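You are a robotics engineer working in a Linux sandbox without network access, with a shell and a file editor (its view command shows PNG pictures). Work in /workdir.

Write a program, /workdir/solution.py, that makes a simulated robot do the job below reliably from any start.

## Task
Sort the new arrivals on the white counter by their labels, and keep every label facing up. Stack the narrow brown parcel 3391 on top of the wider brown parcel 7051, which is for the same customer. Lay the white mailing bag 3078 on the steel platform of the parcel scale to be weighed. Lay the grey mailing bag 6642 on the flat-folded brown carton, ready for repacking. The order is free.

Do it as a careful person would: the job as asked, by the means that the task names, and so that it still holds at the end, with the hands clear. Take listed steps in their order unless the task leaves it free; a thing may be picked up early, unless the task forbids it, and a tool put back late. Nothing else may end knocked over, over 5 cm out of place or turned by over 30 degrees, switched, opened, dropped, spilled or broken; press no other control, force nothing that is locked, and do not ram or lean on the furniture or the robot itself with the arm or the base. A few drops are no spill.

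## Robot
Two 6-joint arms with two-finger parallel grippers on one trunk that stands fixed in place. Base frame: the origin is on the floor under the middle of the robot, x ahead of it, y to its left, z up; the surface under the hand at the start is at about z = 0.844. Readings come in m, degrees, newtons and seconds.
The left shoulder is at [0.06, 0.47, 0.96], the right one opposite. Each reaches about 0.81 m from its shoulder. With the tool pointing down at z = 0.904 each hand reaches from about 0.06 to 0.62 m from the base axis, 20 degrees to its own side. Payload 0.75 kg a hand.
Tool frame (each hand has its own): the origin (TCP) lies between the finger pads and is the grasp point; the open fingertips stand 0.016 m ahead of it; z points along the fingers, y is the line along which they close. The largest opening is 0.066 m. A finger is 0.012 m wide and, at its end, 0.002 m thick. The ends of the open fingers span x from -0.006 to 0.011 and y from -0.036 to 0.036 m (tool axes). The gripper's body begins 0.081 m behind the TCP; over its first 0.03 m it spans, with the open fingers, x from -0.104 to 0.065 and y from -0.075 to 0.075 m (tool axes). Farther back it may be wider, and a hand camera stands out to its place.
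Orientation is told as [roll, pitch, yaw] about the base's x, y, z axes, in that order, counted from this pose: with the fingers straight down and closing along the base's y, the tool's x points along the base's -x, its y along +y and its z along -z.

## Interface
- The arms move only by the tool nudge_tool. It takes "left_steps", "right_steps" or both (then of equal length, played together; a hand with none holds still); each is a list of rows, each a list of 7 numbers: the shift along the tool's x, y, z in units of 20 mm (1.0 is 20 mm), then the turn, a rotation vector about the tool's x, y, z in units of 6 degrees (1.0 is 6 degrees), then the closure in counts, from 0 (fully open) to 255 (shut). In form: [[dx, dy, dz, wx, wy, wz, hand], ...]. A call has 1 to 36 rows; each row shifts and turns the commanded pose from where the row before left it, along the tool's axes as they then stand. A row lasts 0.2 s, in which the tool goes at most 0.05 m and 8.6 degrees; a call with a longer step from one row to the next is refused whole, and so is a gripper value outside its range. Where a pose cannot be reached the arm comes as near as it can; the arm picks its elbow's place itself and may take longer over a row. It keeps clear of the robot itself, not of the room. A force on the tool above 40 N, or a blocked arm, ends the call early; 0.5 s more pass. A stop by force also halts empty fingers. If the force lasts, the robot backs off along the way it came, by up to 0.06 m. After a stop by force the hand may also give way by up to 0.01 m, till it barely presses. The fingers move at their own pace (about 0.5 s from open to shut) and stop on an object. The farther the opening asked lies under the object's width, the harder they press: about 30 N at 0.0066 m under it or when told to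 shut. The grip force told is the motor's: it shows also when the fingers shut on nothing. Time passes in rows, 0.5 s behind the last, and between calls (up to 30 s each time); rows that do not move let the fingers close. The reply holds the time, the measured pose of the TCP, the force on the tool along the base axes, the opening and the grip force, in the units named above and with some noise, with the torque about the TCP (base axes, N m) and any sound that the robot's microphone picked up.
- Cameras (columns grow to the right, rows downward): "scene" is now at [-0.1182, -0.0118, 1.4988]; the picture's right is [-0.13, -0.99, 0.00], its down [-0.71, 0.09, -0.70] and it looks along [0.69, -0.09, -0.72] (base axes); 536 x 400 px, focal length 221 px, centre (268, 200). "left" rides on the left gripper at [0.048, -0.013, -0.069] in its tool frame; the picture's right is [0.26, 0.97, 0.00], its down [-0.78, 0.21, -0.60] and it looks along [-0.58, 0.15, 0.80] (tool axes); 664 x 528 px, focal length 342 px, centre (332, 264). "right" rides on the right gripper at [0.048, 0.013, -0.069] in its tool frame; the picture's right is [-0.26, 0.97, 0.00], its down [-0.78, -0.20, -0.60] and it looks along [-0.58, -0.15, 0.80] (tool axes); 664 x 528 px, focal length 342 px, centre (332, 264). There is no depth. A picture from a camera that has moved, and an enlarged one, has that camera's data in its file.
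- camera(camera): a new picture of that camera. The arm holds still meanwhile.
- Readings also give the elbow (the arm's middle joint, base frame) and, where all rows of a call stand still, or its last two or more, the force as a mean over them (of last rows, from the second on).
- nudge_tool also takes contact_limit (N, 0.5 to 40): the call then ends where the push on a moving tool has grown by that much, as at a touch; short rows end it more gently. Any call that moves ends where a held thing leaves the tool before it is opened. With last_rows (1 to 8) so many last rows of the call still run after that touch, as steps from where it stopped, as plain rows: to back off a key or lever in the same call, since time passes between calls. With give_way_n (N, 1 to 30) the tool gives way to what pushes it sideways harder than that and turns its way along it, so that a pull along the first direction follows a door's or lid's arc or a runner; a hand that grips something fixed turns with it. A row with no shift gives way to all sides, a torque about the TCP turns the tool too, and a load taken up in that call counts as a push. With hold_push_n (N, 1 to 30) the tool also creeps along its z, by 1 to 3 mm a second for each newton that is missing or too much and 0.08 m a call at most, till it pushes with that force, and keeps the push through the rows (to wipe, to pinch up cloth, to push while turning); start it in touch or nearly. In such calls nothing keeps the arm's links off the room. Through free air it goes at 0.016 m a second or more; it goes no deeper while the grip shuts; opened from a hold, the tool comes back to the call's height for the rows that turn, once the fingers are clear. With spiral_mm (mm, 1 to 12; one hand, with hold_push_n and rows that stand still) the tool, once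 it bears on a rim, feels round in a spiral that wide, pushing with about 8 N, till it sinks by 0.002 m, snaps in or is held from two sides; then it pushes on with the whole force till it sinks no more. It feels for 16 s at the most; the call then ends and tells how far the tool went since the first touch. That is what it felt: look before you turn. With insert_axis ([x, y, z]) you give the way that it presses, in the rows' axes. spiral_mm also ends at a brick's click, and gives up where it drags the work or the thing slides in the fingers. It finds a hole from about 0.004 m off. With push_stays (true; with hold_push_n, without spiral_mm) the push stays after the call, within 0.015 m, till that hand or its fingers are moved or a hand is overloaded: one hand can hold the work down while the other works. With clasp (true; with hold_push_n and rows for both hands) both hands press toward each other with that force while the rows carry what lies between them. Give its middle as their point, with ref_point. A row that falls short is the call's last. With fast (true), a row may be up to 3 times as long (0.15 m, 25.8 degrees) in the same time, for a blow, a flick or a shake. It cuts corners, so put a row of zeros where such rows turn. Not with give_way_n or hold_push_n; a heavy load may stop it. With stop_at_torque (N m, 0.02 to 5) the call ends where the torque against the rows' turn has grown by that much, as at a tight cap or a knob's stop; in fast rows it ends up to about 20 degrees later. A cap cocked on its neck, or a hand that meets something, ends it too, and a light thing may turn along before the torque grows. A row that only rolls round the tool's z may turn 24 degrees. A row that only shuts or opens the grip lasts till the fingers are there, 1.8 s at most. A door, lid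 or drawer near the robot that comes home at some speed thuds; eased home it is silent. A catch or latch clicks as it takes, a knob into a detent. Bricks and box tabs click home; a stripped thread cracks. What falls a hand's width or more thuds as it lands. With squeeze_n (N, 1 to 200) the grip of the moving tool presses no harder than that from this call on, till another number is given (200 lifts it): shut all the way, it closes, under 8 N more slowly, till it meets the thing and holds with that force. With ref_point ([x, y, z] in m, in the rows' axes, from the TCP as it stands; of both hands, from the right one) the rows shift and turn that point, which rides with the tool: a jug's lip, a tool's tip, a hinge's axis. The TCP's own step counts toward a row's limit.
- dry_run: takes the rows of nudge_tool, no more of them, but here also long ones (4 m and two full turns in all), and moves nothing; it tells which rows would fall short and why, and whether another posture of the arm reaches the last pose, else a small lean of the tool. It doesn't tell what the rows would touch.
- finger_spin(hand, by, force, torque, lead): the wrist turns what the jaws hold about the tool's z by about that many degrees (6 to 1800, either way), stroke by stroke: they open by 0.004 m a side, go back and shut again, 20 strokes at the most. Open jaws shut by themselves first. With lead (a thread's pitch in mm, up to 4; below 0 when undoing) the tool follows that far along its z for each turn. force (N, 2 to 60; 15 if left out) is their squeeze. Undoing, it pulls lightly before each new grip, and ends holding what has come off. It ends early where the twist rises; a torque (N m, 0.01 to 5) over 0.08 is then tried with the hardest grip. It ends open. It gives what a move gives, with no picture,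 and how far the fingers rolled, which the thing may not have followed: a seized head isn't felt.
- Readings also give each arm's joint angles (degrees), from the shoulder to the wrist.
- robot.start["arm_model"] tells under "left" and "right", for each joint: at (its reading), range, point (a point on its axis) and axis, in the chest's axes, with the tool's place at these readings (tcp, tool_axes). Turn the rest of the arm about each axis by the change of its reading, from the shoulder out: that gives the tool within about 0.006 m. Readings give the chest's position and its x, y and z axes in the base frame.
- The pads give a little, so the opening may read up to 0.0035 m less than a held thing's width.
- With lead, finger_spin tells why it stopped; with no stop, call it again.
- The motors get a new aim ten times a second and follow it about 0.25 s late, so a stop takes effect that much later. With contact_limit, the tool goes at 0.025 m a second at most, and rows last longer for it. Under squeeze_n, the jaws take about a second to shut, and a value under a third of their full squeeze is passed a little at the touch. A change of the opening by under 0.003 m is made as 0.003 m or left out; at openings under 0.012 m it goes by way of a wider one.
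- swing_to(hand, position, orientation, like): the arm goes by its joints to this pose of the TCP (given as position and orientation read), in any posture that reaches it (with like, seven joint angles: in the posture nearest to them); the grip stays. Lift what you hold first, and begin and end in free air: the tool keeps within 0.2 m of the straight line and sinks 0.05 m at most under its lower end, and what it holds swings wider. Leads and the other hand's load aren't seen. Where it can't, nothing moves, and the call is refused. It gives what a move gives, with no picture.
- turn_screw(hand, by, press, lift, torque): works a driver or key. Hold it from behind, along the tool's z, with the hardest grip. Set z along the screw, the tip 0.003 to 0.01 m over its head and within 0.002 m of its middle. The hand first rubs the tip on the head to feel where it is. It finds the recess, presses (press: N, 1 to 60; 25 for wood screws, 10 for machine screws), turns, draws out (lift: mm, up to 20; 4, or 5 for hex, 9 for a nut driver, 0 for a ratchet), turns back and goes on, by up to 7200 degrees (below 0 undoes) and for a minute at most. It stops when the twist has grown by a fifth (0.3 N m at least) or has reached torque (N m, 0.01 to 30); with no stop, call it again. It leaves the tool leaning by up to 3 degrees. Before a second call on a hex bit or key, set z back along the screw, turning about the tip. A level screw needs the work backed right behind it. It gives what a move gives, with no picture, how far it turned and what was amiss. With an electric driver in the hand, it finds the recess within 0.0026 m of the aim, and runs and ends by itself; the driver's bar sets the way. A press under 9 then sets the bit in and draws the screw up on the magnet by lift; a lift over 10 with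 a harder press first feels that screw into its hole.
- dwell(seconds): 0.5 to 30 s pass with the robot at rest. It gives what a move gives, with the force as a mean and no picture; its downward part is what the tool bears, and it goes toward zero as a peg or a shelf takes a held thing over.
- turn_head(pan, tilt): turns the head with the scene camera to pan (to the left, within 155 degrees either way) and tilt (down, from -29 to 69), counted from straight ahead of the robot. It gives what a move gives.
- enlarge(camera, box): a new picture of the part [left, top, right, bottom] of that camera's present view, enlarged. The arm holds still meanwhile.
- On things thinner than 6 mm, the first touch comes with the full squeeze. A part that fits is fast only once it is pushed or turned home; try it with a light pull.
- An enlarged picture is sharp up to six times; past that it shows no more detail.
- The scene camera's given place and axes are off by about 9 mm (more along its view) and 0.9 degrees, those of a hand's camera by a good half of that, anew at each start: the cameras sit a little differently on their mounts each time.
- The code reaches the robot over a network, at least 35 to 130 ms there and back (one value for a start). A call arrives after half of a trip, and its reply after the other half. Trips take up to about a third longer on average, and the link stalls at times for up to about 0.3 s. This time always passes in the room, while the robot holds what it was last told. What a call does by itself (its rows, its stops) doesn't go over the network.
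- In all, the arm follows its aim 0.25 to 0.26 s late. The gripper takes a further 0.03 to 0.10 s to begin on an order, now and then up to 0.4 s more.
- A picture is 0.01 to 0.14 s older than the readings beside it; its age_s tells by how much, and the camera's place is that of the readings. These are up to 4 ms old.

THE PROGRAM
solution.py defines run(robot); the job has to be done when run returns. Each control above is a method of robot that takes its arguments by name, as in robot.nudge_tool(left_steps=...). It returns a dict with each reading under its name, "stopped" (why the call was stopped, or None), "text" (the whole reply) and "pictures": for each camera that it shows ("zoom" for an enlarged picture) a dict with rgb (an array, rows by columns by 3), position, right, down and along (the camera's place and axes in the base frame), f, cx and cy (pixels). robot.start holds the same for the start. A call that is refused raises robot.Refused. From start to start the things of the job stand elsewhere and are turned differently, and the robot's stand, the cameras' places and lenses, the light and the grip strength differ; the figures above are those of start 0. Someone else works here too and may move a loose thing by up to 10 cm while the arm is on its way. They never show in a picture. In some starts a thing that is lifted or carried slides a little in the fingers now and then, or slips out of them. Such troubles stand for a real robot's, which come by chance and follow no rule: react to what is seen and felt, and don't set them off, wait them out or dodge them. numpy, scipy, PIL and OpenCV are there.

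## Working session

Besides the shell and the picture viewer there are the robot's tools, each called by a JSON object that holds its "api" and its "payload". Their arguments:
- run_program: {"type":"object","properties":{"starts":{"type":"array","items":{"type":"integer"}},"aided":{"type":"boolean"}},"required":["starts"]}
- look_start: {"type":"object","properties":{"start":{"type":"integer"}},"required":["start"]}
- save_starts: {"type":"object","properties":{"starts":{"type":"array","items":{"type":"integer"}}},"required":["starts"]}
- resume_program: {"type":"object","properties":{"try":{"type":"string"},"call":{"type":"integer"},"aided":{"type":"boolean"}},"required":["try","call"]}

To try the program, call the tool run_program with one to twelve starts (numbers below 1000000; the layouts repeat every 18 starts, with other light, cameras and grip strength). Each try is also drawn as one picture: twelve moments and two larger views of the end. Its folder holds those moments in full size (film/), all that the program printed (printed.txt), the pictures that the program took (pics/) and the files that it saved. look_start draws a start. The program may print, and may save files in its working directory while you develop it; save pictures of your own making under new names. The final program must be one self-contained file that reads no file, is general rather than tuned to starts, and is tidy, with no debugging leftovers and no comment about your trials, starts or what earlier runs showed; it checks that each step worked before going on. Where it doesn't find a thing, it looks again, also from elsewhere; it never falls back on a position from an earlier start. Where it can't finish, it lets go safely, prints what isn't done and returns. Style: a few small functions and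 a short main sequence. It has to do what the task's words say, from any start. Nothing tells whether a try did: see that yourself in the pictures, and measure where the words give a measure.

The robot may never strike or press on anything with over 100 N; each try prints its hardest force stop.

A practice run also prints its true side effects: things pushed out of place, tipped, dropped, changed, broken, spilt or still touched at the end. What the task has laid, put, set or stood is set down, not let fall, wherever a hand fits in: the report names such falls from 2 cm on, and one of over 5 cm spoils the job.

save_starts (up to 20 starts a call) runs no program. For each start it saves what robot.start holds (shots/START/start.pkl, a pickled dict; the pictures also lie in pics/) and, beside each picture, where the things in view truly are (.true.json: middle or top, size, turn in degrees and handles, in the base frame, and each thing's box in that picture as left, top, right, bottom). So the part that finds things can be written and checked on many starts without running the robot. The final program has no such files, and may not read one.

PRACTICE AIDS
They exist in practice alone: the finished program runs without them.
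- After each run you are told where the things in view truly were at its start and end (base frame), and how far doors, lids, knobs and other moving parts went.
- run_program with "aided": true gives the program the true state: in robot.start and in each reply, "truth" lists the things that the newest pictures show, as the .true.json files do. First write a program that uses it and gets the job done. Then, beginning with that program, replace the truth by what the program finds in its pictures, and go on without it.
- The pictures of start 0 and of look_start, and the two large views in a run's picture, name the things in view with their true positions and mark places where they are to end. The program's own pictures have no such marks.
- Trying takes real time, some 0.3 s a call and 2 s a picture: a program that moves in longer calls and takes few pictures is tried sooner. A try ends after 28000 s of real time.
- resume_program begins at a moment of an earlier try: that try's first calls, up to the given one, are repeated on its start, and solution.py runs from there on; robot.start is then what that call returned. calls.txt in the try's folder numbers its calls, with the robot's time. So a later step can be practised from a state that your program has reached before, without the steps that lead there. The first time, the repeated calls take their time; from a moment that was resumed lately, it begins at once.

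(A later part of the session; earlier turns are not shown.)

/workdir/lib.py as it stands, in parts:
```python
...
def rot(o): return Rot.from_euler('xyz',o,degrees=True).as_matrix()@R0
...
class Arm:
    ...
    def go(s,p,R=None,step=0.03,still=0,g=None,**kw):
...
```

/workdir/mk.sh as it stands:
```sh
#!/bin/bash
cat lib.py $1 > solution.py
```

View /workdir/runs/002_start0/film.png

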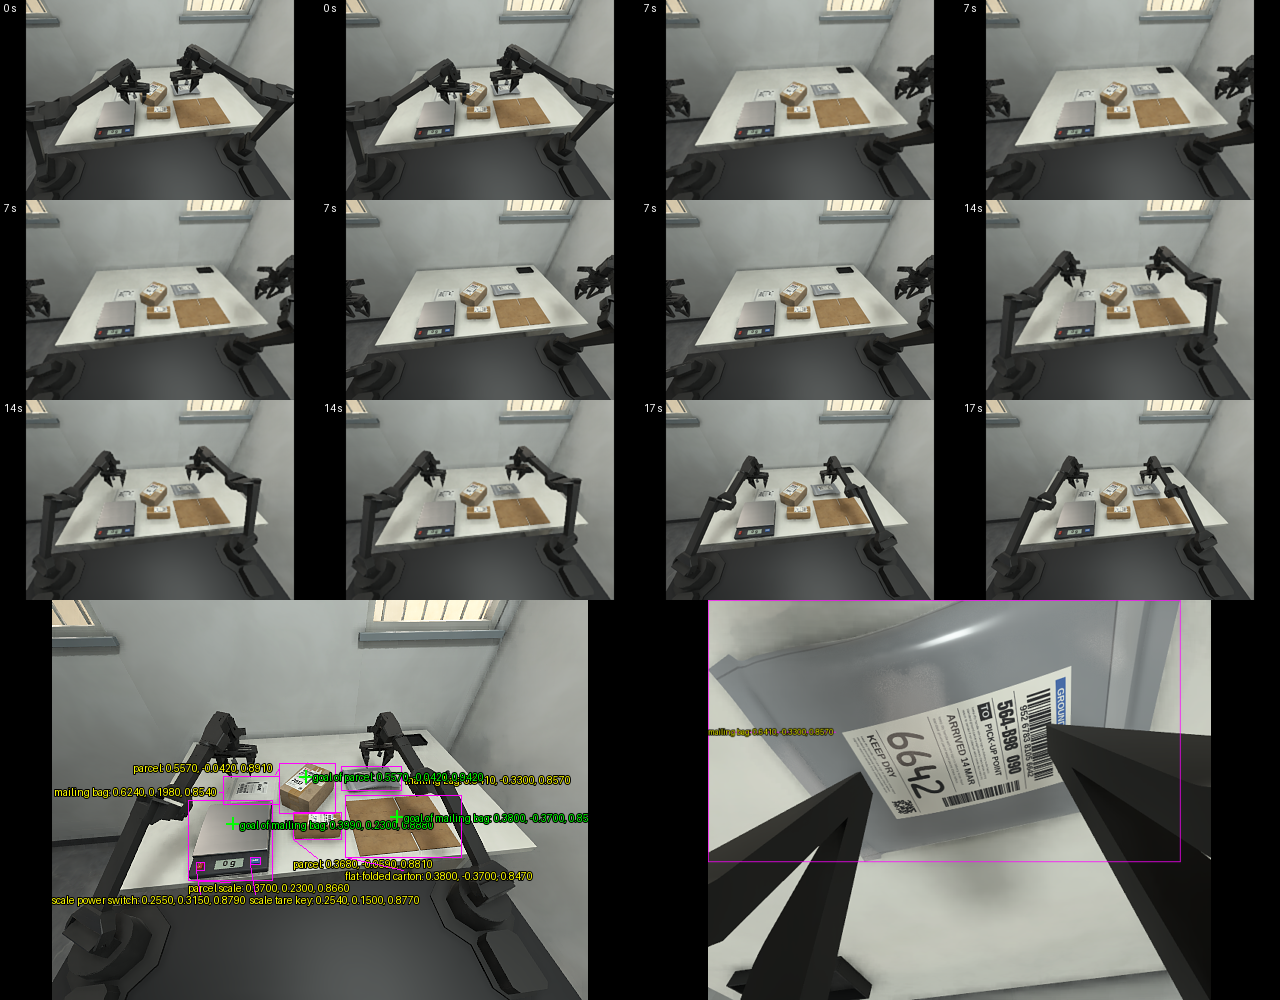

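```bash
cd /workdir; cat > mont.py <<'EOF'
import sys,cv2,numpy as np
out=sys.argv[1];cols=int(sys.argv[2]);W=int(sys.argv[3]);fs=sys.argv[4:]
ims=[]
for f in fs:
    im=cv2.imread(f);H=int(W*0.79)
    s=min(W/im.shape[1],H/im.shape[0]);im=cv2.resize(im,None,fx=s,fy=s,interpolation=cv2.INTER_AREA if s<1 else cv2.INTER_CUBIC)
    c=np.zeros((H,W,3),np.uint8);c[:im.shape[0],:im.shape[1]]=im[:H,:W]
    cv2.putText(c,'/'.join(f.split('/')[-3::2]) if f.count('/')>=2 else f,(4,14),0,0.45,(0,0,255),1);ims.append(c)
while len(ims)%cols:ims.append(ims[0]*0)
cv2.imwrite(out,np.vstack([np.hstack(ims[i:i+cols]) for i in range(0,len(ims),cols)]))
EOF
P=runs/002_start0/pics; python3 mont.py v/a.png 3 600 $P/004_scene.png $P/00[567]_zoom.png $P/009_left.png $P/012_right.png $P/014_left.png $P/016_right.png; cat $P/005_zoom.json; python3 -c "
import cv2;print(cv2.imread('$P/005_zoom.png').shape)"
```

```text
{"position": [-0.1181, -0.0119, 1.4988], "right": [-0.132, -0.9912, 0.0], "down": [-0.7099, 0.0946, -0.6979], "along": [0.6918, -0.0921, -0.7162], "f": 1317.9, "cx": 643.2, "cy": 298.3, "age_s": 0.03}(400, 536, 3)
```

View /workdir/v/a.png

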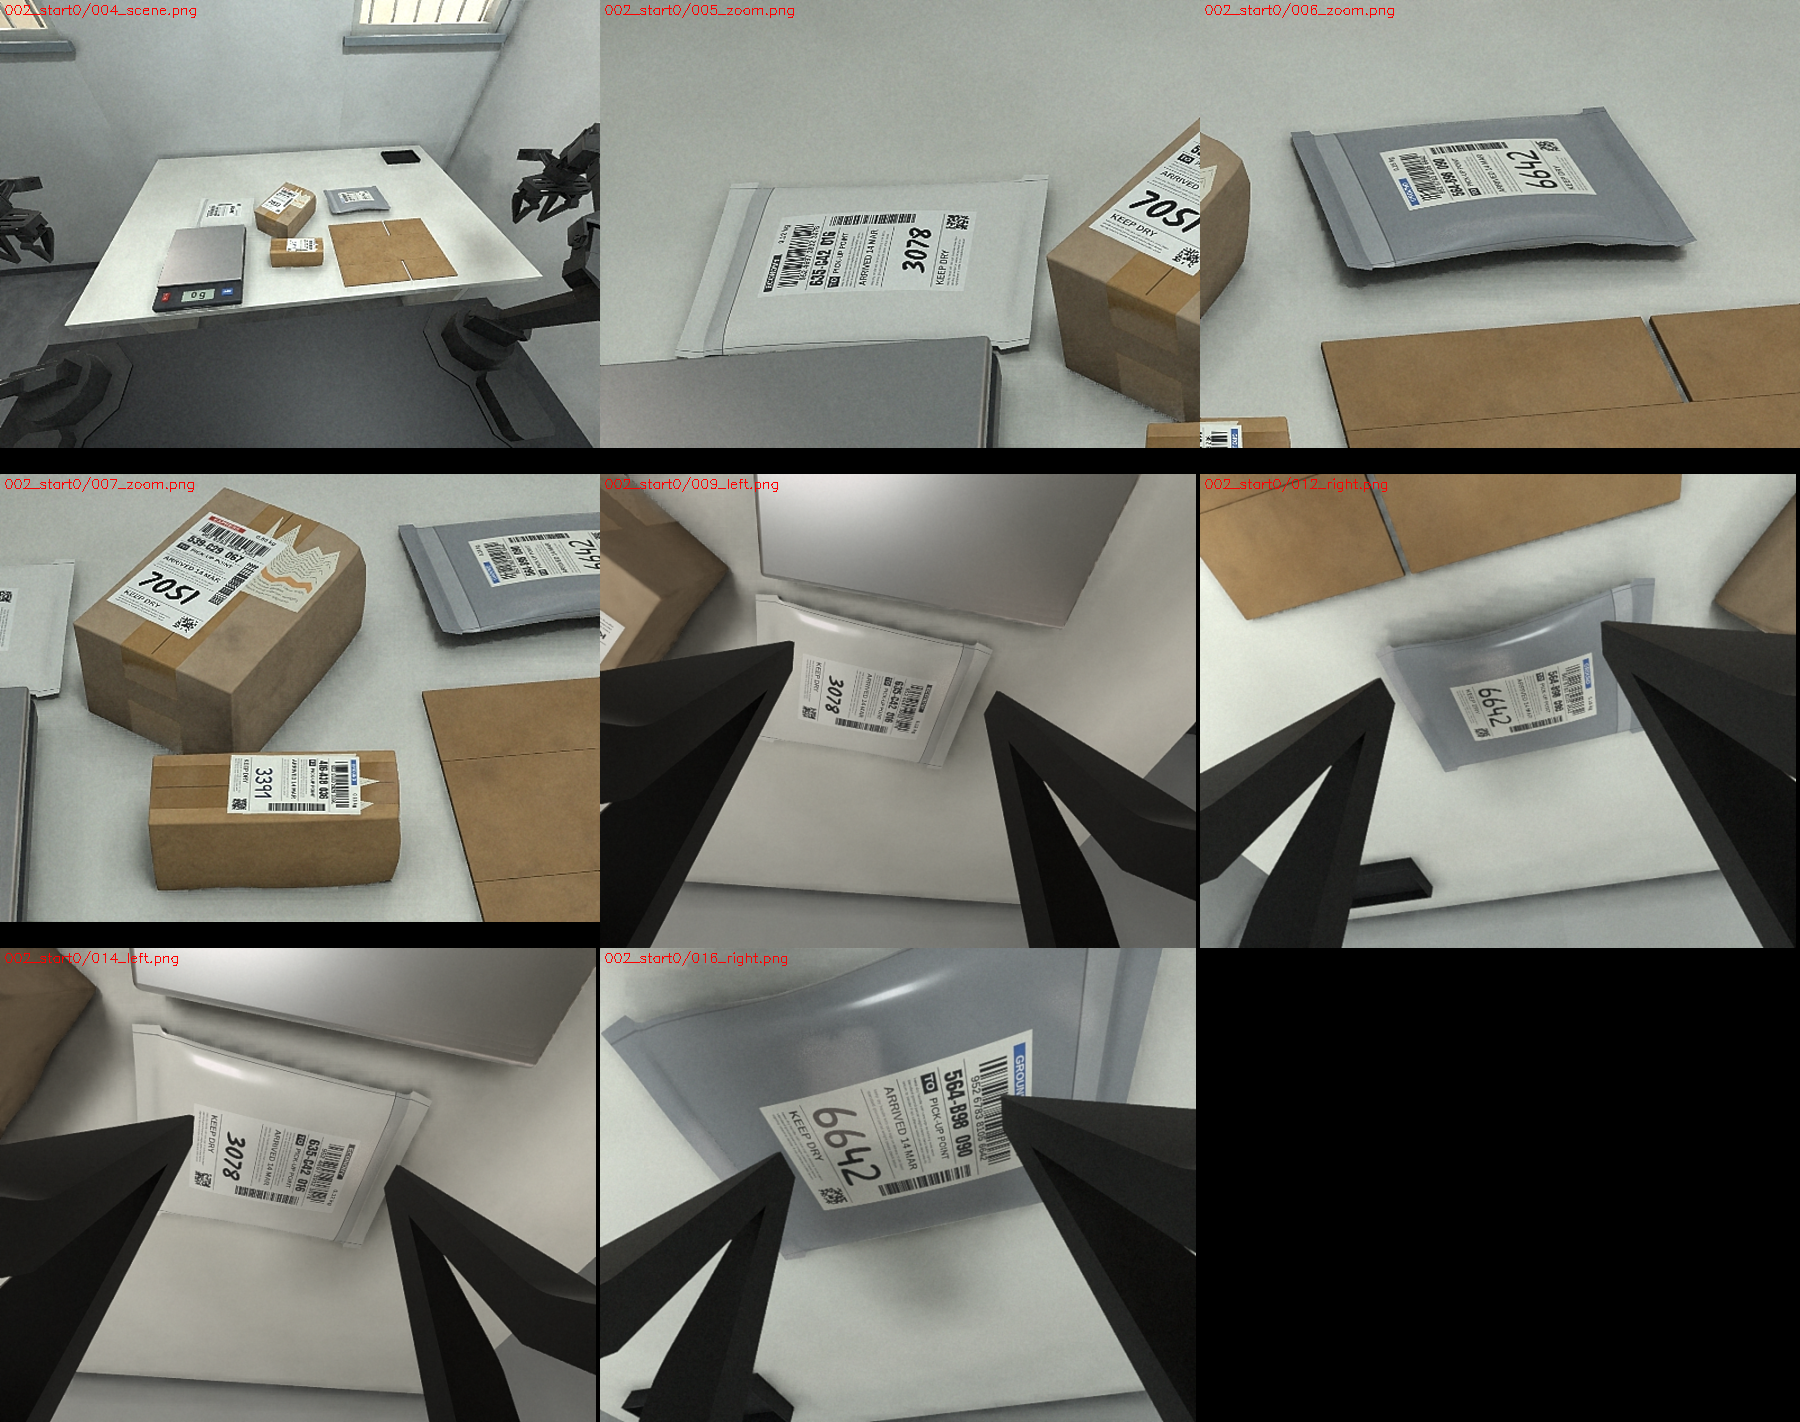

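```bash
cd /workdir; cat >> lib.py <<'EOF'
def zoom(robot,st,p,w=90):
    c=robot.start['pictures']['scene'];d=np.array(p)-c['position'];z=d@c['along']
    u=c['cx']+c['f']*(d@c['right'])/z;v=c['cy']+c['f']*(d@c['down'])/z
    return robot.enlarge(camera='scene',box=[int(u-w/2),int(v-w*.373),int(u+w/2),int(v+w*.373)])
def bags(r):
    for o in r.get('truth',[]):
        if o['name']=='mailing bag':print('   bag',o['centre'],o['corners'],o['top_z'])
EOF
cat > p2.py <<'EOF'
def run(robot):
    st={'last':robot.start}
    L=Arm(robot,'left',st);R=Arm(robot,'right',st)
    R.go([0.45,-0.33,1.0],rot([0,0,0]))
    for i in range(3):R.go(R.p)
    for i in range(4):R.go(R.p+[0,0.002,0])
    for i in range(4):R.go(R.p+[0,-0.002,0])
    for i in range(4):R.go(R.p+[0,0,0.002])
    for i in range(4):R.go(R.p+[0,0,-0.002])
    for i in range(4):R.go(R.p+[0.002,0,0])
    R.go([0.60,-0.33,0.93],rot([0,-10,0]))
    r=R.go([0.61,-0.33,0.89],still=3)
    bags(zoom(robot,st,[0.62,-0.33,0.88]))
    r=R.go([0.61,-0.33,0.86],step=0.005,still=3)
    bags(zoom(robot,st,[0.62,-0.33,0.88]));robot.camera(camera='right')
    r=R.go(R.p,g=255,still=5)
    bags(zoom(robot,st,[0.62,-0.33,0.88]));robot.camera(camera='right')
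    r=R.go(R.p+[0,0,0.08],step=0.01,still=3)
    bags(zoom(robot,st,[0.62,-0.33,0.88]));robot.camera(camera='right')
EOF
./mk.sh p2.py
```

```text
(no output)
```

{"api": "run_program", "payload": {"starts": [0], "aided": true}}

```text
start 0: the program ran to its end; ended at 36 s after 36 calls; force stops 0; side effects: none; picture: runs/003_start0/film.png
truly, at the start (base frame, m): parcel middle [0.368, -0.059, 0.881], turned 175.0 degrees; parcel middle [0.557, -0.042, 0.891], turned -128.0 degrees; mailing bag middle [0.624, 0.198, 0.854]; scale platform top [0.399, 0.23, 0.888], turned -90.0 degrees; mailing bag middle [0.641, -0.33, 0.857]; flat-folded carton middle [0.38, -0.37, 0.847], turned -90.0 degrees; scale tare key middle [0.254, 0.15, 0.877], slid to -0.0 (shut 0.0, open 0.002); parcel scale middle [0.37, 0.23, 0.866], turned -90.0 degrees; scale power switch middle [0.255, 0.315, 0.879], turned to 12.0 degrees (shut -12.0, open 12.0)
truly, at the end (base frame, m): parcel middle [0.368, -0.059, 0.881], turned 175.0 degrees; parcel middle [0.557, -0.042, 0.891], turned -128.0 degrees; mailing bag middle [0.624, 0.198, 0.854]; scale platform top [0.399, 0.23, 0.888], turned -90.0 degrees; mailing bag middle [0.639, -0.326, 0.86]; flat-folded carton middle [0.38, -0.37, 0.847], turned -90.0 degrees; scale tare key middle [0.254, 0.15, 0.877], slid to -0.0 (shut 0.0, open 0.002); parcel scale middle [0.37, 0.23, 0.866], turned -90.0 degrees; scale power switch middle [0.255, 0.315, 0.879], turned to 12.0 degrees (shut -12.0, open 12.0)
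truly, parts that move: scale tare key slides from 0 (shut) to 2 (open) mm: -0 at the start, -0 to -0 on the way, -0 at the end; scale power switch turns from -12 (shut) to 12 (open) degrees: 12 at the start, 12 to 12 on the way, 12 at the end
4501, -0.3298, 1.0029] [0.4, 0.1, 0.3] F [6.4, 3.4, 6.2] gap 0.066 0.1 None t 16.3
right cmd [ 0.45 -0.33  1.  ] [0. 0. 0.] got [0.4504, -0.3295, 1.0016] [0.4, 0.0, 0.3] F [7.5, 2.2, 6.5] gap 0.066 0.1 None t 17.0
right cmd [ 0.452 -0.33   1.   ] [0. 0. 0.] got [0.4504, -0.3295, 1.0016] [0.4, 0.0, 0.3] F [-8.0, -2.2, -1.3] gap 0.066 0.1 None t 17.8
right cmd [ 0.454 -0.33   1.   ] [0. 0. 0.] got [0.4508, -0.3297, 1.0005] [0.4, 0.1, 0.3] F [-16.2, -4.9, -5.9] gap 0.066 0.0 None t 18.6
right cmd [ 0.456 -0.33   1.   ] [0. 0. 0.] got [0.4536, -0.3299, 1.0006] [0.5, -0.1, 0.3] F [-17.1, -5.2, -6.6] gap 0.066 0.0 None t 19.3
right cmd [ 0.458 -0.33   1.   ] [0. 0. 0.] got [0.4557, -0.3295, 1.0005] [0.5, -0.1, 0.3] F [-18.2, -5.9, -7.3] gap 0.066 0.0 None t 20.1
right cmd [ 0.6  -0.33  0.93] [  0. -10.   0.] got [0.5957, -0.3283, 0.929] [0.5, -9.2, -0.1] F [-24.0, -4.9, -3.3] gap 0.066 0.0 None t 21.8
right cmd [ 0.61 -0.33  0.89] [  0. -10.   0.] got [0.6086, -0.3276, 0.8904] [0.6, -9.6, -0.1] F [-14.2, -3.5, 2.0] gap 0.066 0.1 None t 23.4
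   bag [0.624, 0.198, 0.854] [[0.71, 0.302, 0.859], [0.551, 0.312, 0.852], [0.537, 0.095, 0.852], [0.696, 0.085, 0.859]] 0.866
   bag [0.641, -0.333, 0.858] [[0.729, -0.217, 0.852], [0.56, -0.212, 0.866], [0.551, -0.445, 0.86], [0.72, -0.455, 0.855]] 0.882
right cmd [ 0.61 -0.33  0.86] [  0. -10.   0.] got [0.6119, -0.3269, 0.8664] [0.8, -10.4, 0.0] F [4.7, 1.2, 6.9] gap 0.066 0.1 None t 26.0
   bag [0.624, 0.198, 0.854] [[0.71, 0.302, 0.859], [0.551, 0.312, 0.852], [0.537, 0.095, 0.852], [0.696, 0.085, 0.859]] 0.866
   bag [0.639, -0.334, 0.861] [[0.728, -0.225, 0.877], [0.562, -0.213, 0.862], [0.562, -0.436, 0.893], [0.713, -0.455, 0.873]] 0.893
right cmd [ 0.61 -0.33  0.86] [  0. -10.   0.] got [0.6121, -0.3278, 0.8642] [0.6, -10.5, -0.1] F [9.3, 2.4, 6.1] gap 0.0 14.4 None t 32.7
   bag [0.624, 0.198, 0.854] [[0.71, 0.302, 0.859], [0.551, 0.312, 0.852], [0.537, 0.095, 0.852], [0.696, 0.085, 0.859]] 0.866
   bag [0.641, -0.324, 0.861] [[0.723, -0.441, 0.873], [0.722, -0.209, 0.874], [0.554, -0.21, 0.858], [0.571, -0.431, 0.892]] 0.892
right cmd [ 0.61 -0.33  0.94] [  0. -10.   0.] got [0.6072, -0.3291, 0.915] [-0.2, -7.6, 0.0] F [-4.0, -1.5, -9.5] gap 0.0 13.5 None t 35.6
   bag [0.624, 0.198, 0.854] [[0.71, 0.302, 0.859], [0.551, 0.312, 0.852], [0.537, 0.095, 0.852], [0.696, 0.085, 0.859]] 0.866
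   bag [0.639, -0.326, 0.86] [[0.722, -0.444, 0.864], [0.722, -0.21, 0.867], [0.553, -0.21, 0.866], [0.562, -0.434, 0.89]] 0.89
```

```bash
cd /workdir; head -24 runs/003_start0/printed.txt | cut -c7-140; P=runs/003_start0/pics; ls $P/*.png | tail -7; python3 mont.py v/a.png 4 450 $(ls $P/*.png | tail -7)
```

```text
cmd [ 0.45 -0.33  1.  ] [0. 0. 0.] got [0.4489, -0.3289, 1.0062] [0.6, -0.5, 0.3] F [2.8, 1.5, 6.8] gap 0.066 0.0 None t 2.4
cmd [ 0.45 -0.33  1.  ] [0. 0. 0.] got [0.4497, -0.3297, 1.0057] [0.6, -0.6, 0.3] F [3.2, 2.5, 8.0] gap 0.066 0.0 None t 3.1
cmd [ 0.45 -0.33  1.  ] [0. 0. 0.] got [0.4497, -0.3297, 1.0057] [0.6, -0.6, 0.3] F [3.6, 2.1, 7.2] gap 0.066 0.0 None t 3.9
cmd [ 0.45 -0.33  1.  ] [0. 0. 0.] got [0.4497, -0.3297, 1.0057] [0.6, -0.6, 0.3] F [3.2, 2.2, 6.9] gap 0.066 0.2 None t 4.7
cmd [ 0.45  -0.328  1.   ] [0. 0. 0.] got [0.4496, -0.3294, 1.005] [0.6, -0.5, 0.2] F [-0.4, -0.5, 5.5] gap 0.066 0.1 None t 5.4
cmd [ 0.45  -0.326  1.   ] [0. 0. 0.] got [0.4491, -0.3277, 1.0037] [0.5, -0.3, 0.2] F [-6.0, -2.9, 0.6] gap 0.066 0.0 None t 6.2
cmd [ 0.45  -0.324  1.   ] [0. 0. 0.] got [0.4488, -0.3259, 1.0022] [0.5, -0.1, 0.3] F [-11.0, -4.2, -3.4] gap 0.066 0.0 None t 7.0
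cmd [ 0.45  -0.322  1.   ] [0. 0. 0.] got [0.4479, -0.3233, 1.0016] [0.4, 0.0, 0.3] F [-12.8, -4.9, -4.4] gap 0.066 0.0 None t 7.7
cmd [ 0.45  -0.324  1.   ] [0. 0. 0.] got [0.4479, -0.3233, 1.0013] [0.4, 0.0, 0.3] F [-12.8, -4.7, -4.2] gap 0.066 0.0 None t 8.5
cmd [ 0.45  -0.326  1.   ] [0. 0. 0.] got [0.4486, -0.325, 1.0013] [0.4, 0.0, 0.3] F [-5.2, -0.7, 0.6] gap 0.066 0.0 None t 9.3
cmd [ 0.45  -0.328  1.   ] [0. 0. 0.] got [0.4493, -0.3276, 1.0012] [0.4, 0.0, 0.3] F [-2.6, -0.6, 2.0] gap 0.066 0.1 None t 10.0
cmd [ 0.45 -0.33  1.  ] [0. 0. 0.] got [0.4499, -0.3286, 1.0012] [0.4, 0.0, 0.3] F [1.8, 2.1, 3.9] gap 0.066 0.1 None t 10.8
cmd [ 0.45  -0.33   1.002] [0. 0. 0.] got [0.4501, -0.3289, 1.0012] [0.4, 0.0, 0.3] F [-4.2, -0.8, -2.6] gap 0.066 0.1 None t 11.6
cmd [ 0.45  -0.33   1.004] [0. 0. 0.] got [0.449, -0.3292, 1.0012] [0.3, 0.3, 0.3] F [-10.1, -3.2, -7.0] gap 0.066 0.1 None t 12.3
cmd [ 0.45  -0.33   1.006] [0. 0. 0.] got [0.4484, -0.3302, 1.0016] [0.2, 0.6, 0.3] F [-12.3, -4.2, -7.6] gap 0.066 0.1 None t 13.1
cmd [ 0.45  -0.33   1.008] [0. 0. 0.] got [0.4483, -0.3304, 1.003] [0.2, 0.7, 0.3] F [-10.4, -3.5, -8.4] gap 0.066 0.0 None t 13.9
cmd [ 0.45  -0.33   1.006] [0. 0. 0.] got [0.4483, -0.3304, 1.003] [0.2, 0.7, 0.3] F [-8.4, -3.0, -4.6] gap 0.066 0.0 None t 14.6
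cmd [ 0.45  -0.33   1.004] [0. 0. 0.] got [0.4488, -0.3302, 1.0029] [0.3, 0.5, 0.3] F [-1.7, 0.8, 0.7] gap 0.066 0.0 None t 15.4
cmd [ 0.45  -0.33   1.002] [0. 0. 0.] got [0.4501, -0.3298, 1.0029] [0.4, 0.1, 0.3] F [6.4, 3.4, 6.2] gap 0.066 0.1 None t 16.3
cmd [ 0.45 -0.33  1.  ] [0. 0. 0.] got [0.4504, -0.3295, 1.0016] [0.4, 0.0, 0.3] F [7.5, 2.2, 6.5] gap 0.066 0.1 None t 17.0
cmd [ 0.452 -0.33   1.   ] [0. 0. 0.] got [0.4504, -0.3295, 1.0016] [0.4, 0.0, 0.3] F [-8.0, -2.2, -1.3] gap 0.066 0.1 None t 17.8
cmd [ 0.454 -0.33   1.   ] [0. 0. 0.] got [0.4508, -0.3297, 1.0005] [0.4, 0.1, 0.3] F [-16.2, -4.9, -5.9] gap 0.066 0.0 None t 18.6
cmd [ 0.456 -0.33   1.   ] [0. 0. 0.] got [0.4536, -0.3299, 1.0006] [0.5, -0.1, 0.3] F [-17.1, -5.2, -6.6] gap 0.066 0.0 None t 19.3
cmd [ 0.458 -0.33   1.   ] [0. 0. 0.] got [0.4557, -0.3295, 1.0005] [0.5, -0.1, 0.3] F [-18.2, -5.9, -7.3] gap 0.066 0.0 None t 20.1
runs/003_start0/pics/031_zoom.png
runs/003_start0/pics/033_zoom.png
runs/003_start0/pics/034_right.png
runs/003_start0/pics/037_zoom.png
runs/003_start0/pics/038_right.png
runs/003_start0/pics/040_zoom.png
runs/003_start0/pics/041_right.png
```

View /workdir/v/a.png

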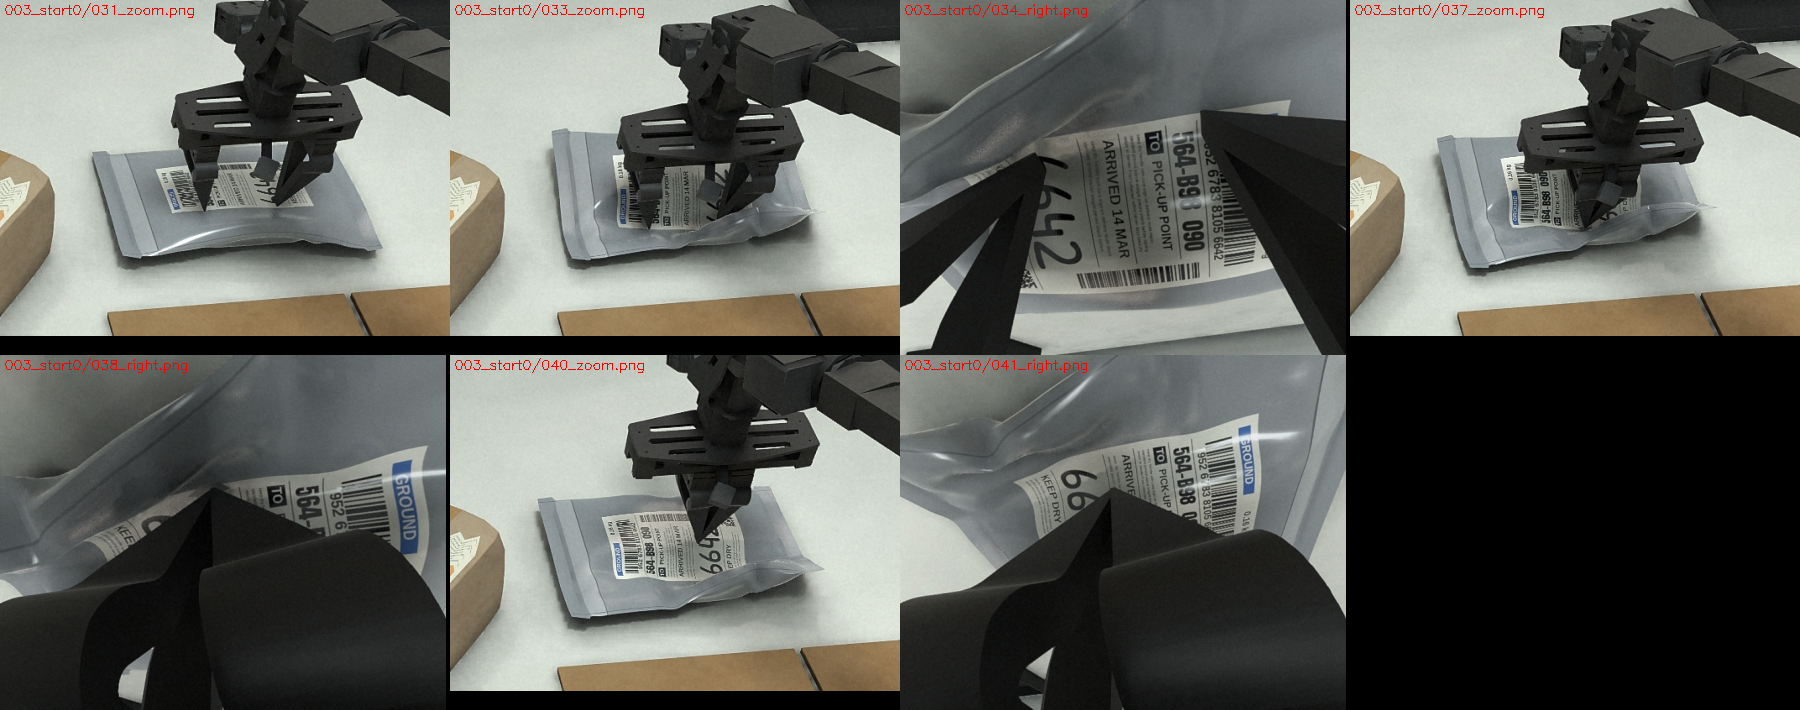

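```bash
cd /workdir; python3 - <<'EOF'
s=open('lib.py').read()
s=s.replace("        return r\ndef zoom","        ex={k:v for k,v in r.items() if not any(k.endswith(e) for e in ('_position','_orientation','_force','_ft_torque','_gap','joint angles','_elbow','text','time_s','stopped','pictures','truth','chest position','chest axes','tilt','z of'))}\n        if ex:print('   EXTRA',ex)\n        return r\ndef zoom")
s=s.replace("print('   bag',o['centre'],o['corners'],o['top_z'])","print('   bag',o['centre'],o['top_z'],end=' ')\n    print()")
open('lib.py','w').write(s)
EOF
cat > p2.py <<'EOF'
def run(robot):
    st={'last':robot.start}
    L=Arm(robot,'left',st);R=Arm(robot,'right',st)
    # grey: straddle the near edge, vertical tool closing along x
    R.go([0.56,-0.28,0.95],rot([0,0,90]))
    r=R.go([0.56,-0.28,0.858],step=0.008,still=2)
    bags(zoom(robot,st,[0.6,-0.28,0.88]))
    r=R.go(R.p,g=255)
    bags(zoom(robot,st,[0.6,-0.28,0.88]))
    r=R.go(R.p+[0,0,0.04],step=0.01,still=3)
    bags(zoom(robot,st,[0.6,-0.28,0.88]))
    r=R.go(R.p+[-0.04,0,0.10],step=0.01,still=3)
    bags(zoom(robot,st,[0.6,-0.28,0.92]))
    # white: firm pinch in the middle
    L.go([0.60,0.3,0.95],rot([0,-10,0]))
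    r=L.go([0.62,0.3,0.88],step=0.01,still=2)
    r=L.go([0.62,0.3,0.845],step=0.005,still=2)
    bags(zoom(robot,st,[0.62,0.3,0.88]))
    r=L.go(L.p,g=255)
    bags(zoom(robot,st,[0.62,0.3,0.88]))
    r=L.go(L.p+[0,0,0.05],step=0.01,still=3)
    bags(zoom(robot,st,[0.62,0.3,0.88]))
    r=L.go(L.p+[-0.04,0,0.08],step=0.01,still=3)
    bags(zoom(robot,st,[0.62,0.3,0.9]))
EOF
./mk.sh p2.py
```

```text
(no output)
```

{"api": "run_program", "payload": {"starts": [1], "aided": true}}

```text
start 1: the program ran to its end; ended at 31 s after 19 calls; force stops 0; side effects: mailer is still touched; mailer is still touched; picture: runs/004_start1/film.png
truly, at the start (base frame, m): parcel middle [0.466, 0.11, 0.881], turned -46.0 degrees; parcel middle [0.679, 0.057, 0.891], turned -68.0 degrees; mailing bag middle [0.624, 0.299, 0.854]; scale platform top [0.399, 0.33, 0.888], turned -90.0 degrees; mailing bag middle [0.638, -0.232, 0.855]; flat-folded carton middle [0.396, -0.331, 0.847], turned -77.0 degrees; scale tare key middle [0.254, 0.25, 0.877], slid to -0.0 (shut 0.0, open 0.002); parcel scale middle [0.37, 0.33, 0.866], turned -90.0 degrees; scale power switch middle [0.255, 0.415, 0.879], turned to 12.0 degrees (shut -12.0, open 12.0)
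truly, at the end (base frame, m): parcel middle [0.466, 0.11, 0.881], turned -46.0 degrees; parcel middle [0.679, 0.057, 0.891], turned -68.0 degrees; mailing bag middle [0.586, 0.299, 0.929]; scale platform top [0.399, 0.33, 0.888], turned -90.0 degrees; mailing bag middle [0.554, -0.278, 0.913]; flat-folded carton middle [0.396, -0.331, 0.847], turned -77.0 degrees; parcel scale middle [0.37, 0.33, 0.866], turned -90.0 degrees; scale tare key middle [0.254, 0.25, 0.877], slid to -0.0 (shut 0.0, open 0.002); scale power switch middle [0.255, 0.415, 0.879], turned to 12.0 degrees (shut -12.0, open 12.0)
truly, parts that move: scale tare key slides from 0 (shut) to 2 (open) mm: -0 at the start, -0 to -0 on the way, -0 at the end; scale power switch turns from -12 (shut) to 12 (open) degrees: 12 at the start, 12 to 12 on the way, 12 at the end
6  -0.28   0.858] [ 0.  0. 90.] got [0.562, -0.2768, 0.8636] [-0.6, -0.7, 90.2] F [-6.1, -1.6, 6.0] gap 0.0231 32.4 None t 8.0
   EXTRA {'left_mean force': [-0.06, -0.79, -0.21], 'right_mean force': [-2.82, -1.03, 6.5]}
   bag [0.624, 0.299, 0.854] 0.866    bag [0.62, -0.243, 0.861] 0.887 
right cmd [ 0.56  -0.28   0.898] [ 0.  0. 90.] got [0.5565, -0.2784, 0.8795] [1.9, 0.2, 89.8] F [-3.5, -1.0, -8.0] gap 0.0219 33.5 None t 10.3
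   EXTRA {'left_mean force': [-0.02, -0.56, -0.18], 'right_mean force': [-4.6, -1.05, -7.58]}
   bag [0.624, 0.299, 0.854] 0.866    bag [0.614, -0.252, 0.861] 0.884 
right cmd [ 0.52  -0.28   0.998] [ 0.  0. 90.] got [0.5212, -0.2805, 0.9767] [2.4, 0.4, 89.8] F [1.1, -0.6, -9.8] gap 0.0207 33.0 None t 13.8
   EXTRA {'left_mean force': [0.11, -0.62, -0.47], 'right_mean force': [1.29, -0.28, -9.42]}
   bag [0.624, 0.299, 0.854] 0.866    bag [0.555, -0.278, 0.912] 0.982 
left cmd [0.6  0.3  0.95] [  0. -10.   0.] got [0.5973, 0.3009, 0.9498] [-0.7, -9.2, 0.4] F [-26.7, 8.4, -5.5] gap 0.066 0.0 None t 17.4
left cmd [0.62 0.3  0.88] [  0. -10.   0.] got [0.6175, 0.2973, 0.879] [-0.8, -9.3, 0.3] F [-14.3, 4.1, 1.7] gap 0.066 0.0 None t 20.0
   EXTRA {'left_mean force': [-14.71, 4.02, 1.46], 'right_mean force': [0.0, -0.34, -9.03]}
left cmd [0.62  0.3   0.845] [  0. -10.   0.] got [0.6245, 0.2957, 0.8638] [-1.3, -11.6, 0.3] F [16.4, -5.1, 20.5] gap 0.0659 0.1 None t 22.6
   EXTRA {'left_mean force': [16.32, -5.84, 19.58], 'right_mean force': [-0.01, -0.27, -8.85]}
   bag [0.626, 0.298, 0.856] 0.882    bag [0.554, -0.278, 0.912] 0.983 
left cmd [0.62  0.3   0.845] [  0. -10.   0.] got [0.6258, 0.2992, 0.8634] [-1.3, -11.8, 0.5] F [-4.1, 3.4, 14.5] gap 0.0025 33.2 None t 25.4
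   EXTRA {'left_mean force': [1.05, 1.08, 14.61], 'right_mean force': [-0.03, -0.45, -8.98]}
   bag [0.625, 0.296, 0.869] 0.929    bag [0.554, -0.278, 0.912] 0.983 
left cmd [0.62  0.3   0.895] [  0. -10.   0.] got [0.6149, 0.3004, 0.8766] [-0.3, -7.9, 0.4] F [-12.5, 3.0, -6.4] gap 0.0022 33.2 None t 28.0
   EXTRA {'left_mean force': [-13.54, 4.5, -6.57], 'right_mean force': [0.47, -0.51, -8.71]}
   bag [0.615, 0.298, 0.872] 0.932    bag [0.554, -0.278, 0.913] 0.984 
left cmd [0.58  0.3   0.975] [  0. -10.   0.] got [0.5801, 0.3001, 0.9539] [-0.3, -7.7, 0.3] F [27.1, -10.1, 0.7] gap 0.0019 33.6 None t 31.2
   EXTRA {'left_mean force': [27.19, -8.47, 0.96], 'right_mean force': [0.71, -0.09, -8.59]}
   bag [0.586, 0.299, 0.93] 0.978    bag [0.554, -0.278, 0.913] 0.984
```

```bash
cd /workdir; D=$(ls -d runs/* | tail -1); P=$D/pics; python3 mont.py v/a.png 4 450 $(ls $P/*zoom.png)
```

```text
(no output)
```

View /workdir/v/a.png

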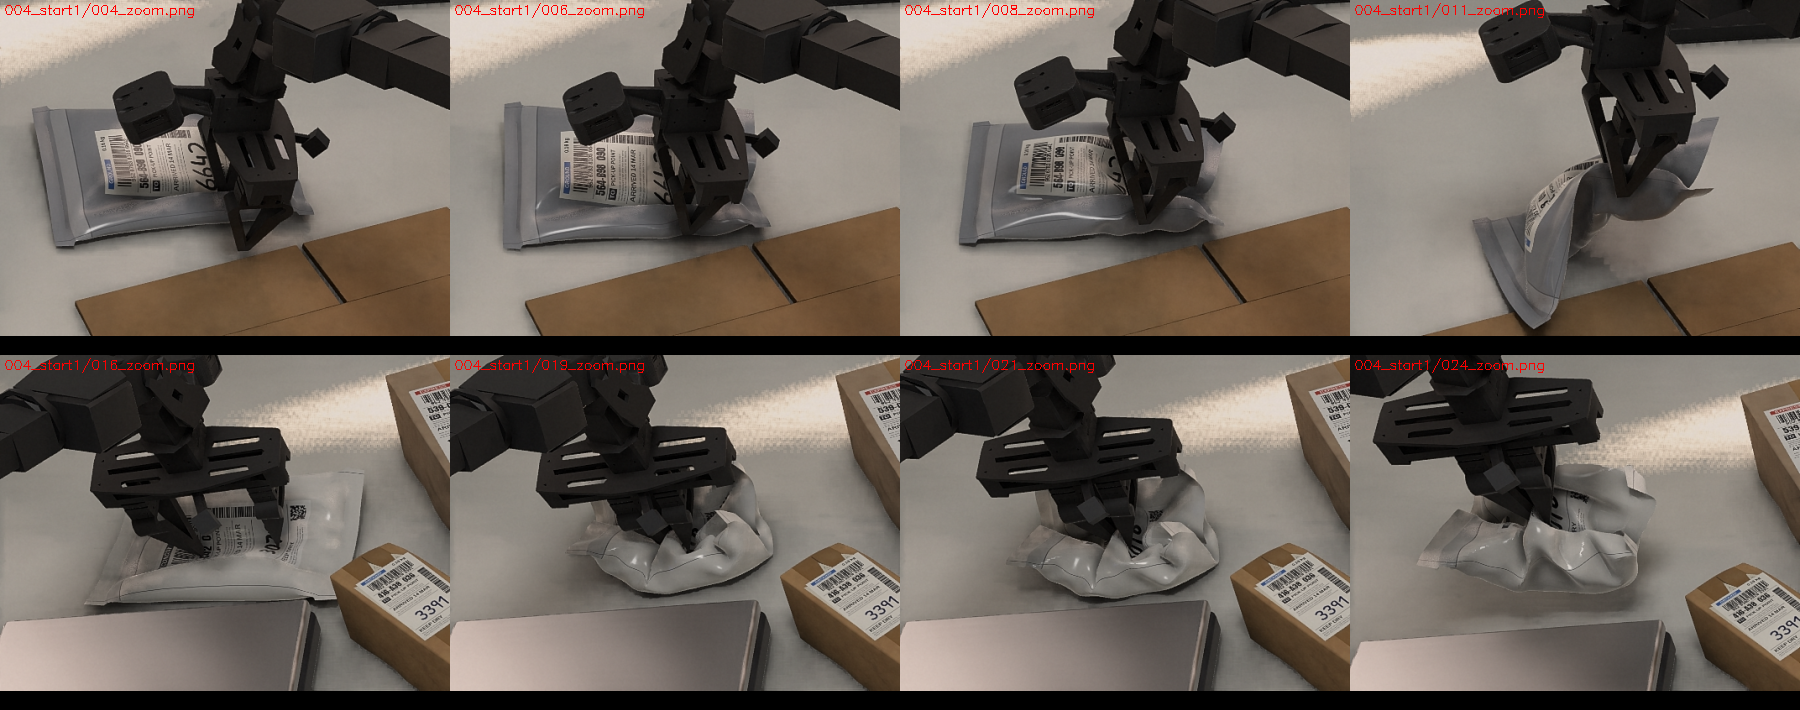

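```bash
cd /workdir; python3 - <<'EOF'
s=open('lib.py').read()
s=s.replace("'tilt','z of')","'tilt','z of','mean force')")
s=s.replace("def zoom","""def thing(r,name):return [o for o in r['truth'] if o['name']==name]
def frame(z,y):
    z=np.array(z,float);z/=np.linalg.norm(z);y=np.array(y,float);y-=z*(y@z);y/=np.linalg.norm(y)
    return np.column_stack([np.cross(y,z),y,z])
def zoom""")
open('lib.py','w').write(s)
EOF
cat > p2.py <<'EOF'
def cnt(gap):return int(round(255*(1-gap/0.066)))
def pinch(robot,st,A,c,goal,gz,R,gap,depth):
    A.go([c[0]-0.03,c[1],0.95],R,step=0.04,g=cnt(gap))
    A.go([c[0],c[1],0.89],step=0.02)
    A.go([c[0],c[1],0.86-depth],step=0.008)
    A.go(A.p,g=255)
    bags(zoom(robot,st,[c[0],c[1],0.88]))
    A.go([c[0]-0.03,c[1],1.0],step=0.02)
    bags(zoom(robot,st,[c[0],c[1],0.92],w=110))
    A.go([goal[0],goal[1],1.0+gz-0.844],step=0.025)
    A.go([goal[0],goal[1],gz+0.03],step=0.015)
    A.go(A.p,g=0)
    A.go(A.p+[0,0,0.15],step=0.03)
    A.go([0.3,0.5*np.sign(c[1]),1.1],step=0.045)
    bags(zoom(robot,st,[goal[0],goal[1],gz],w=120))
def edge(robot,st,A,c,goal,gz,R,off):
    e=c[0]-0.077+off
    A.go([e-0.02,c[1],0.97],R,step=0.04,g=0)
    A.go([e,c[1],0.92],step=0.02)
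    A.go([e,c[1],0.858],step=0.01)
    A.go(A.p,g=255)
    bags(zoom(robot,st,[c[0],c[1],0.88]))
    A.go([e,c[1],gz+0.13],step=0.02)
    A.go([e-0.1,c[1],gz+0.13],step=0.02)
    bags(zoom(robot,st,[c[0]-0.1,c[1],0.92],w=110))
    A.go([goal[0]-0.05,goal[1],gz+0.08],step=0.02)
    A.go([goal[0]-0.07,goal[1],gz+0.025],step=0.015)
    A.go(A.p,g=0)
    A.go(A.p+[0,0,0.15],step=0.03)
    A.go([0.3,0.5*np.sign(c[1]),1.1],step=0.045)
    bags(zoom(robot,st,[goal[0],goal[1],gz],w=120))
def run(robot):
    st={'last':robot.start}
    L=Arm(robot,'left',st);R=Arm(robot,'right',st)
    b=sorted(thing(robot.start,'mailing bag'),key=lambda o:o['centre'][1])
    g,w=b[0]['centre'],b[1]['centre']
    ca=thing(robot.start,'flat-folded carton')[0]['centre'];pl=thing(robot.start,'scale platform')[0]['top']
    k=round(ca[0]*1000)
    if k==396: #1
        pinch(robot,st,L,w,pl,0.888,rot([0,-15,0]),0.035,0.010)
        pinch(robot,st,R,g,ca,0.85,frame([0.15,0.3,-1],[-1,0.5,0]),0.035,0.010)
    if k==392: #7
        edge(robot,st,L,w,pl,0.888,frame([0,-0.2,-1],[1,0,0]),0.018)
        edge(robot,st,R,g,ca,0.85,frame([0,0.2,-1],[-1,0,0]),0.015)
    if k==412: #12
        pinch(robot,st,L,w,pl,0.888,frame([0.15,-0.3,-1],[1,0.5,0]),0.05,0.010)
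        pinch(robot,st,R,g,ca,0.85,rot([0,-15,0]),0.025,0.012)
EOF
./mk.sh p2.py
```

```text
(no output)
```

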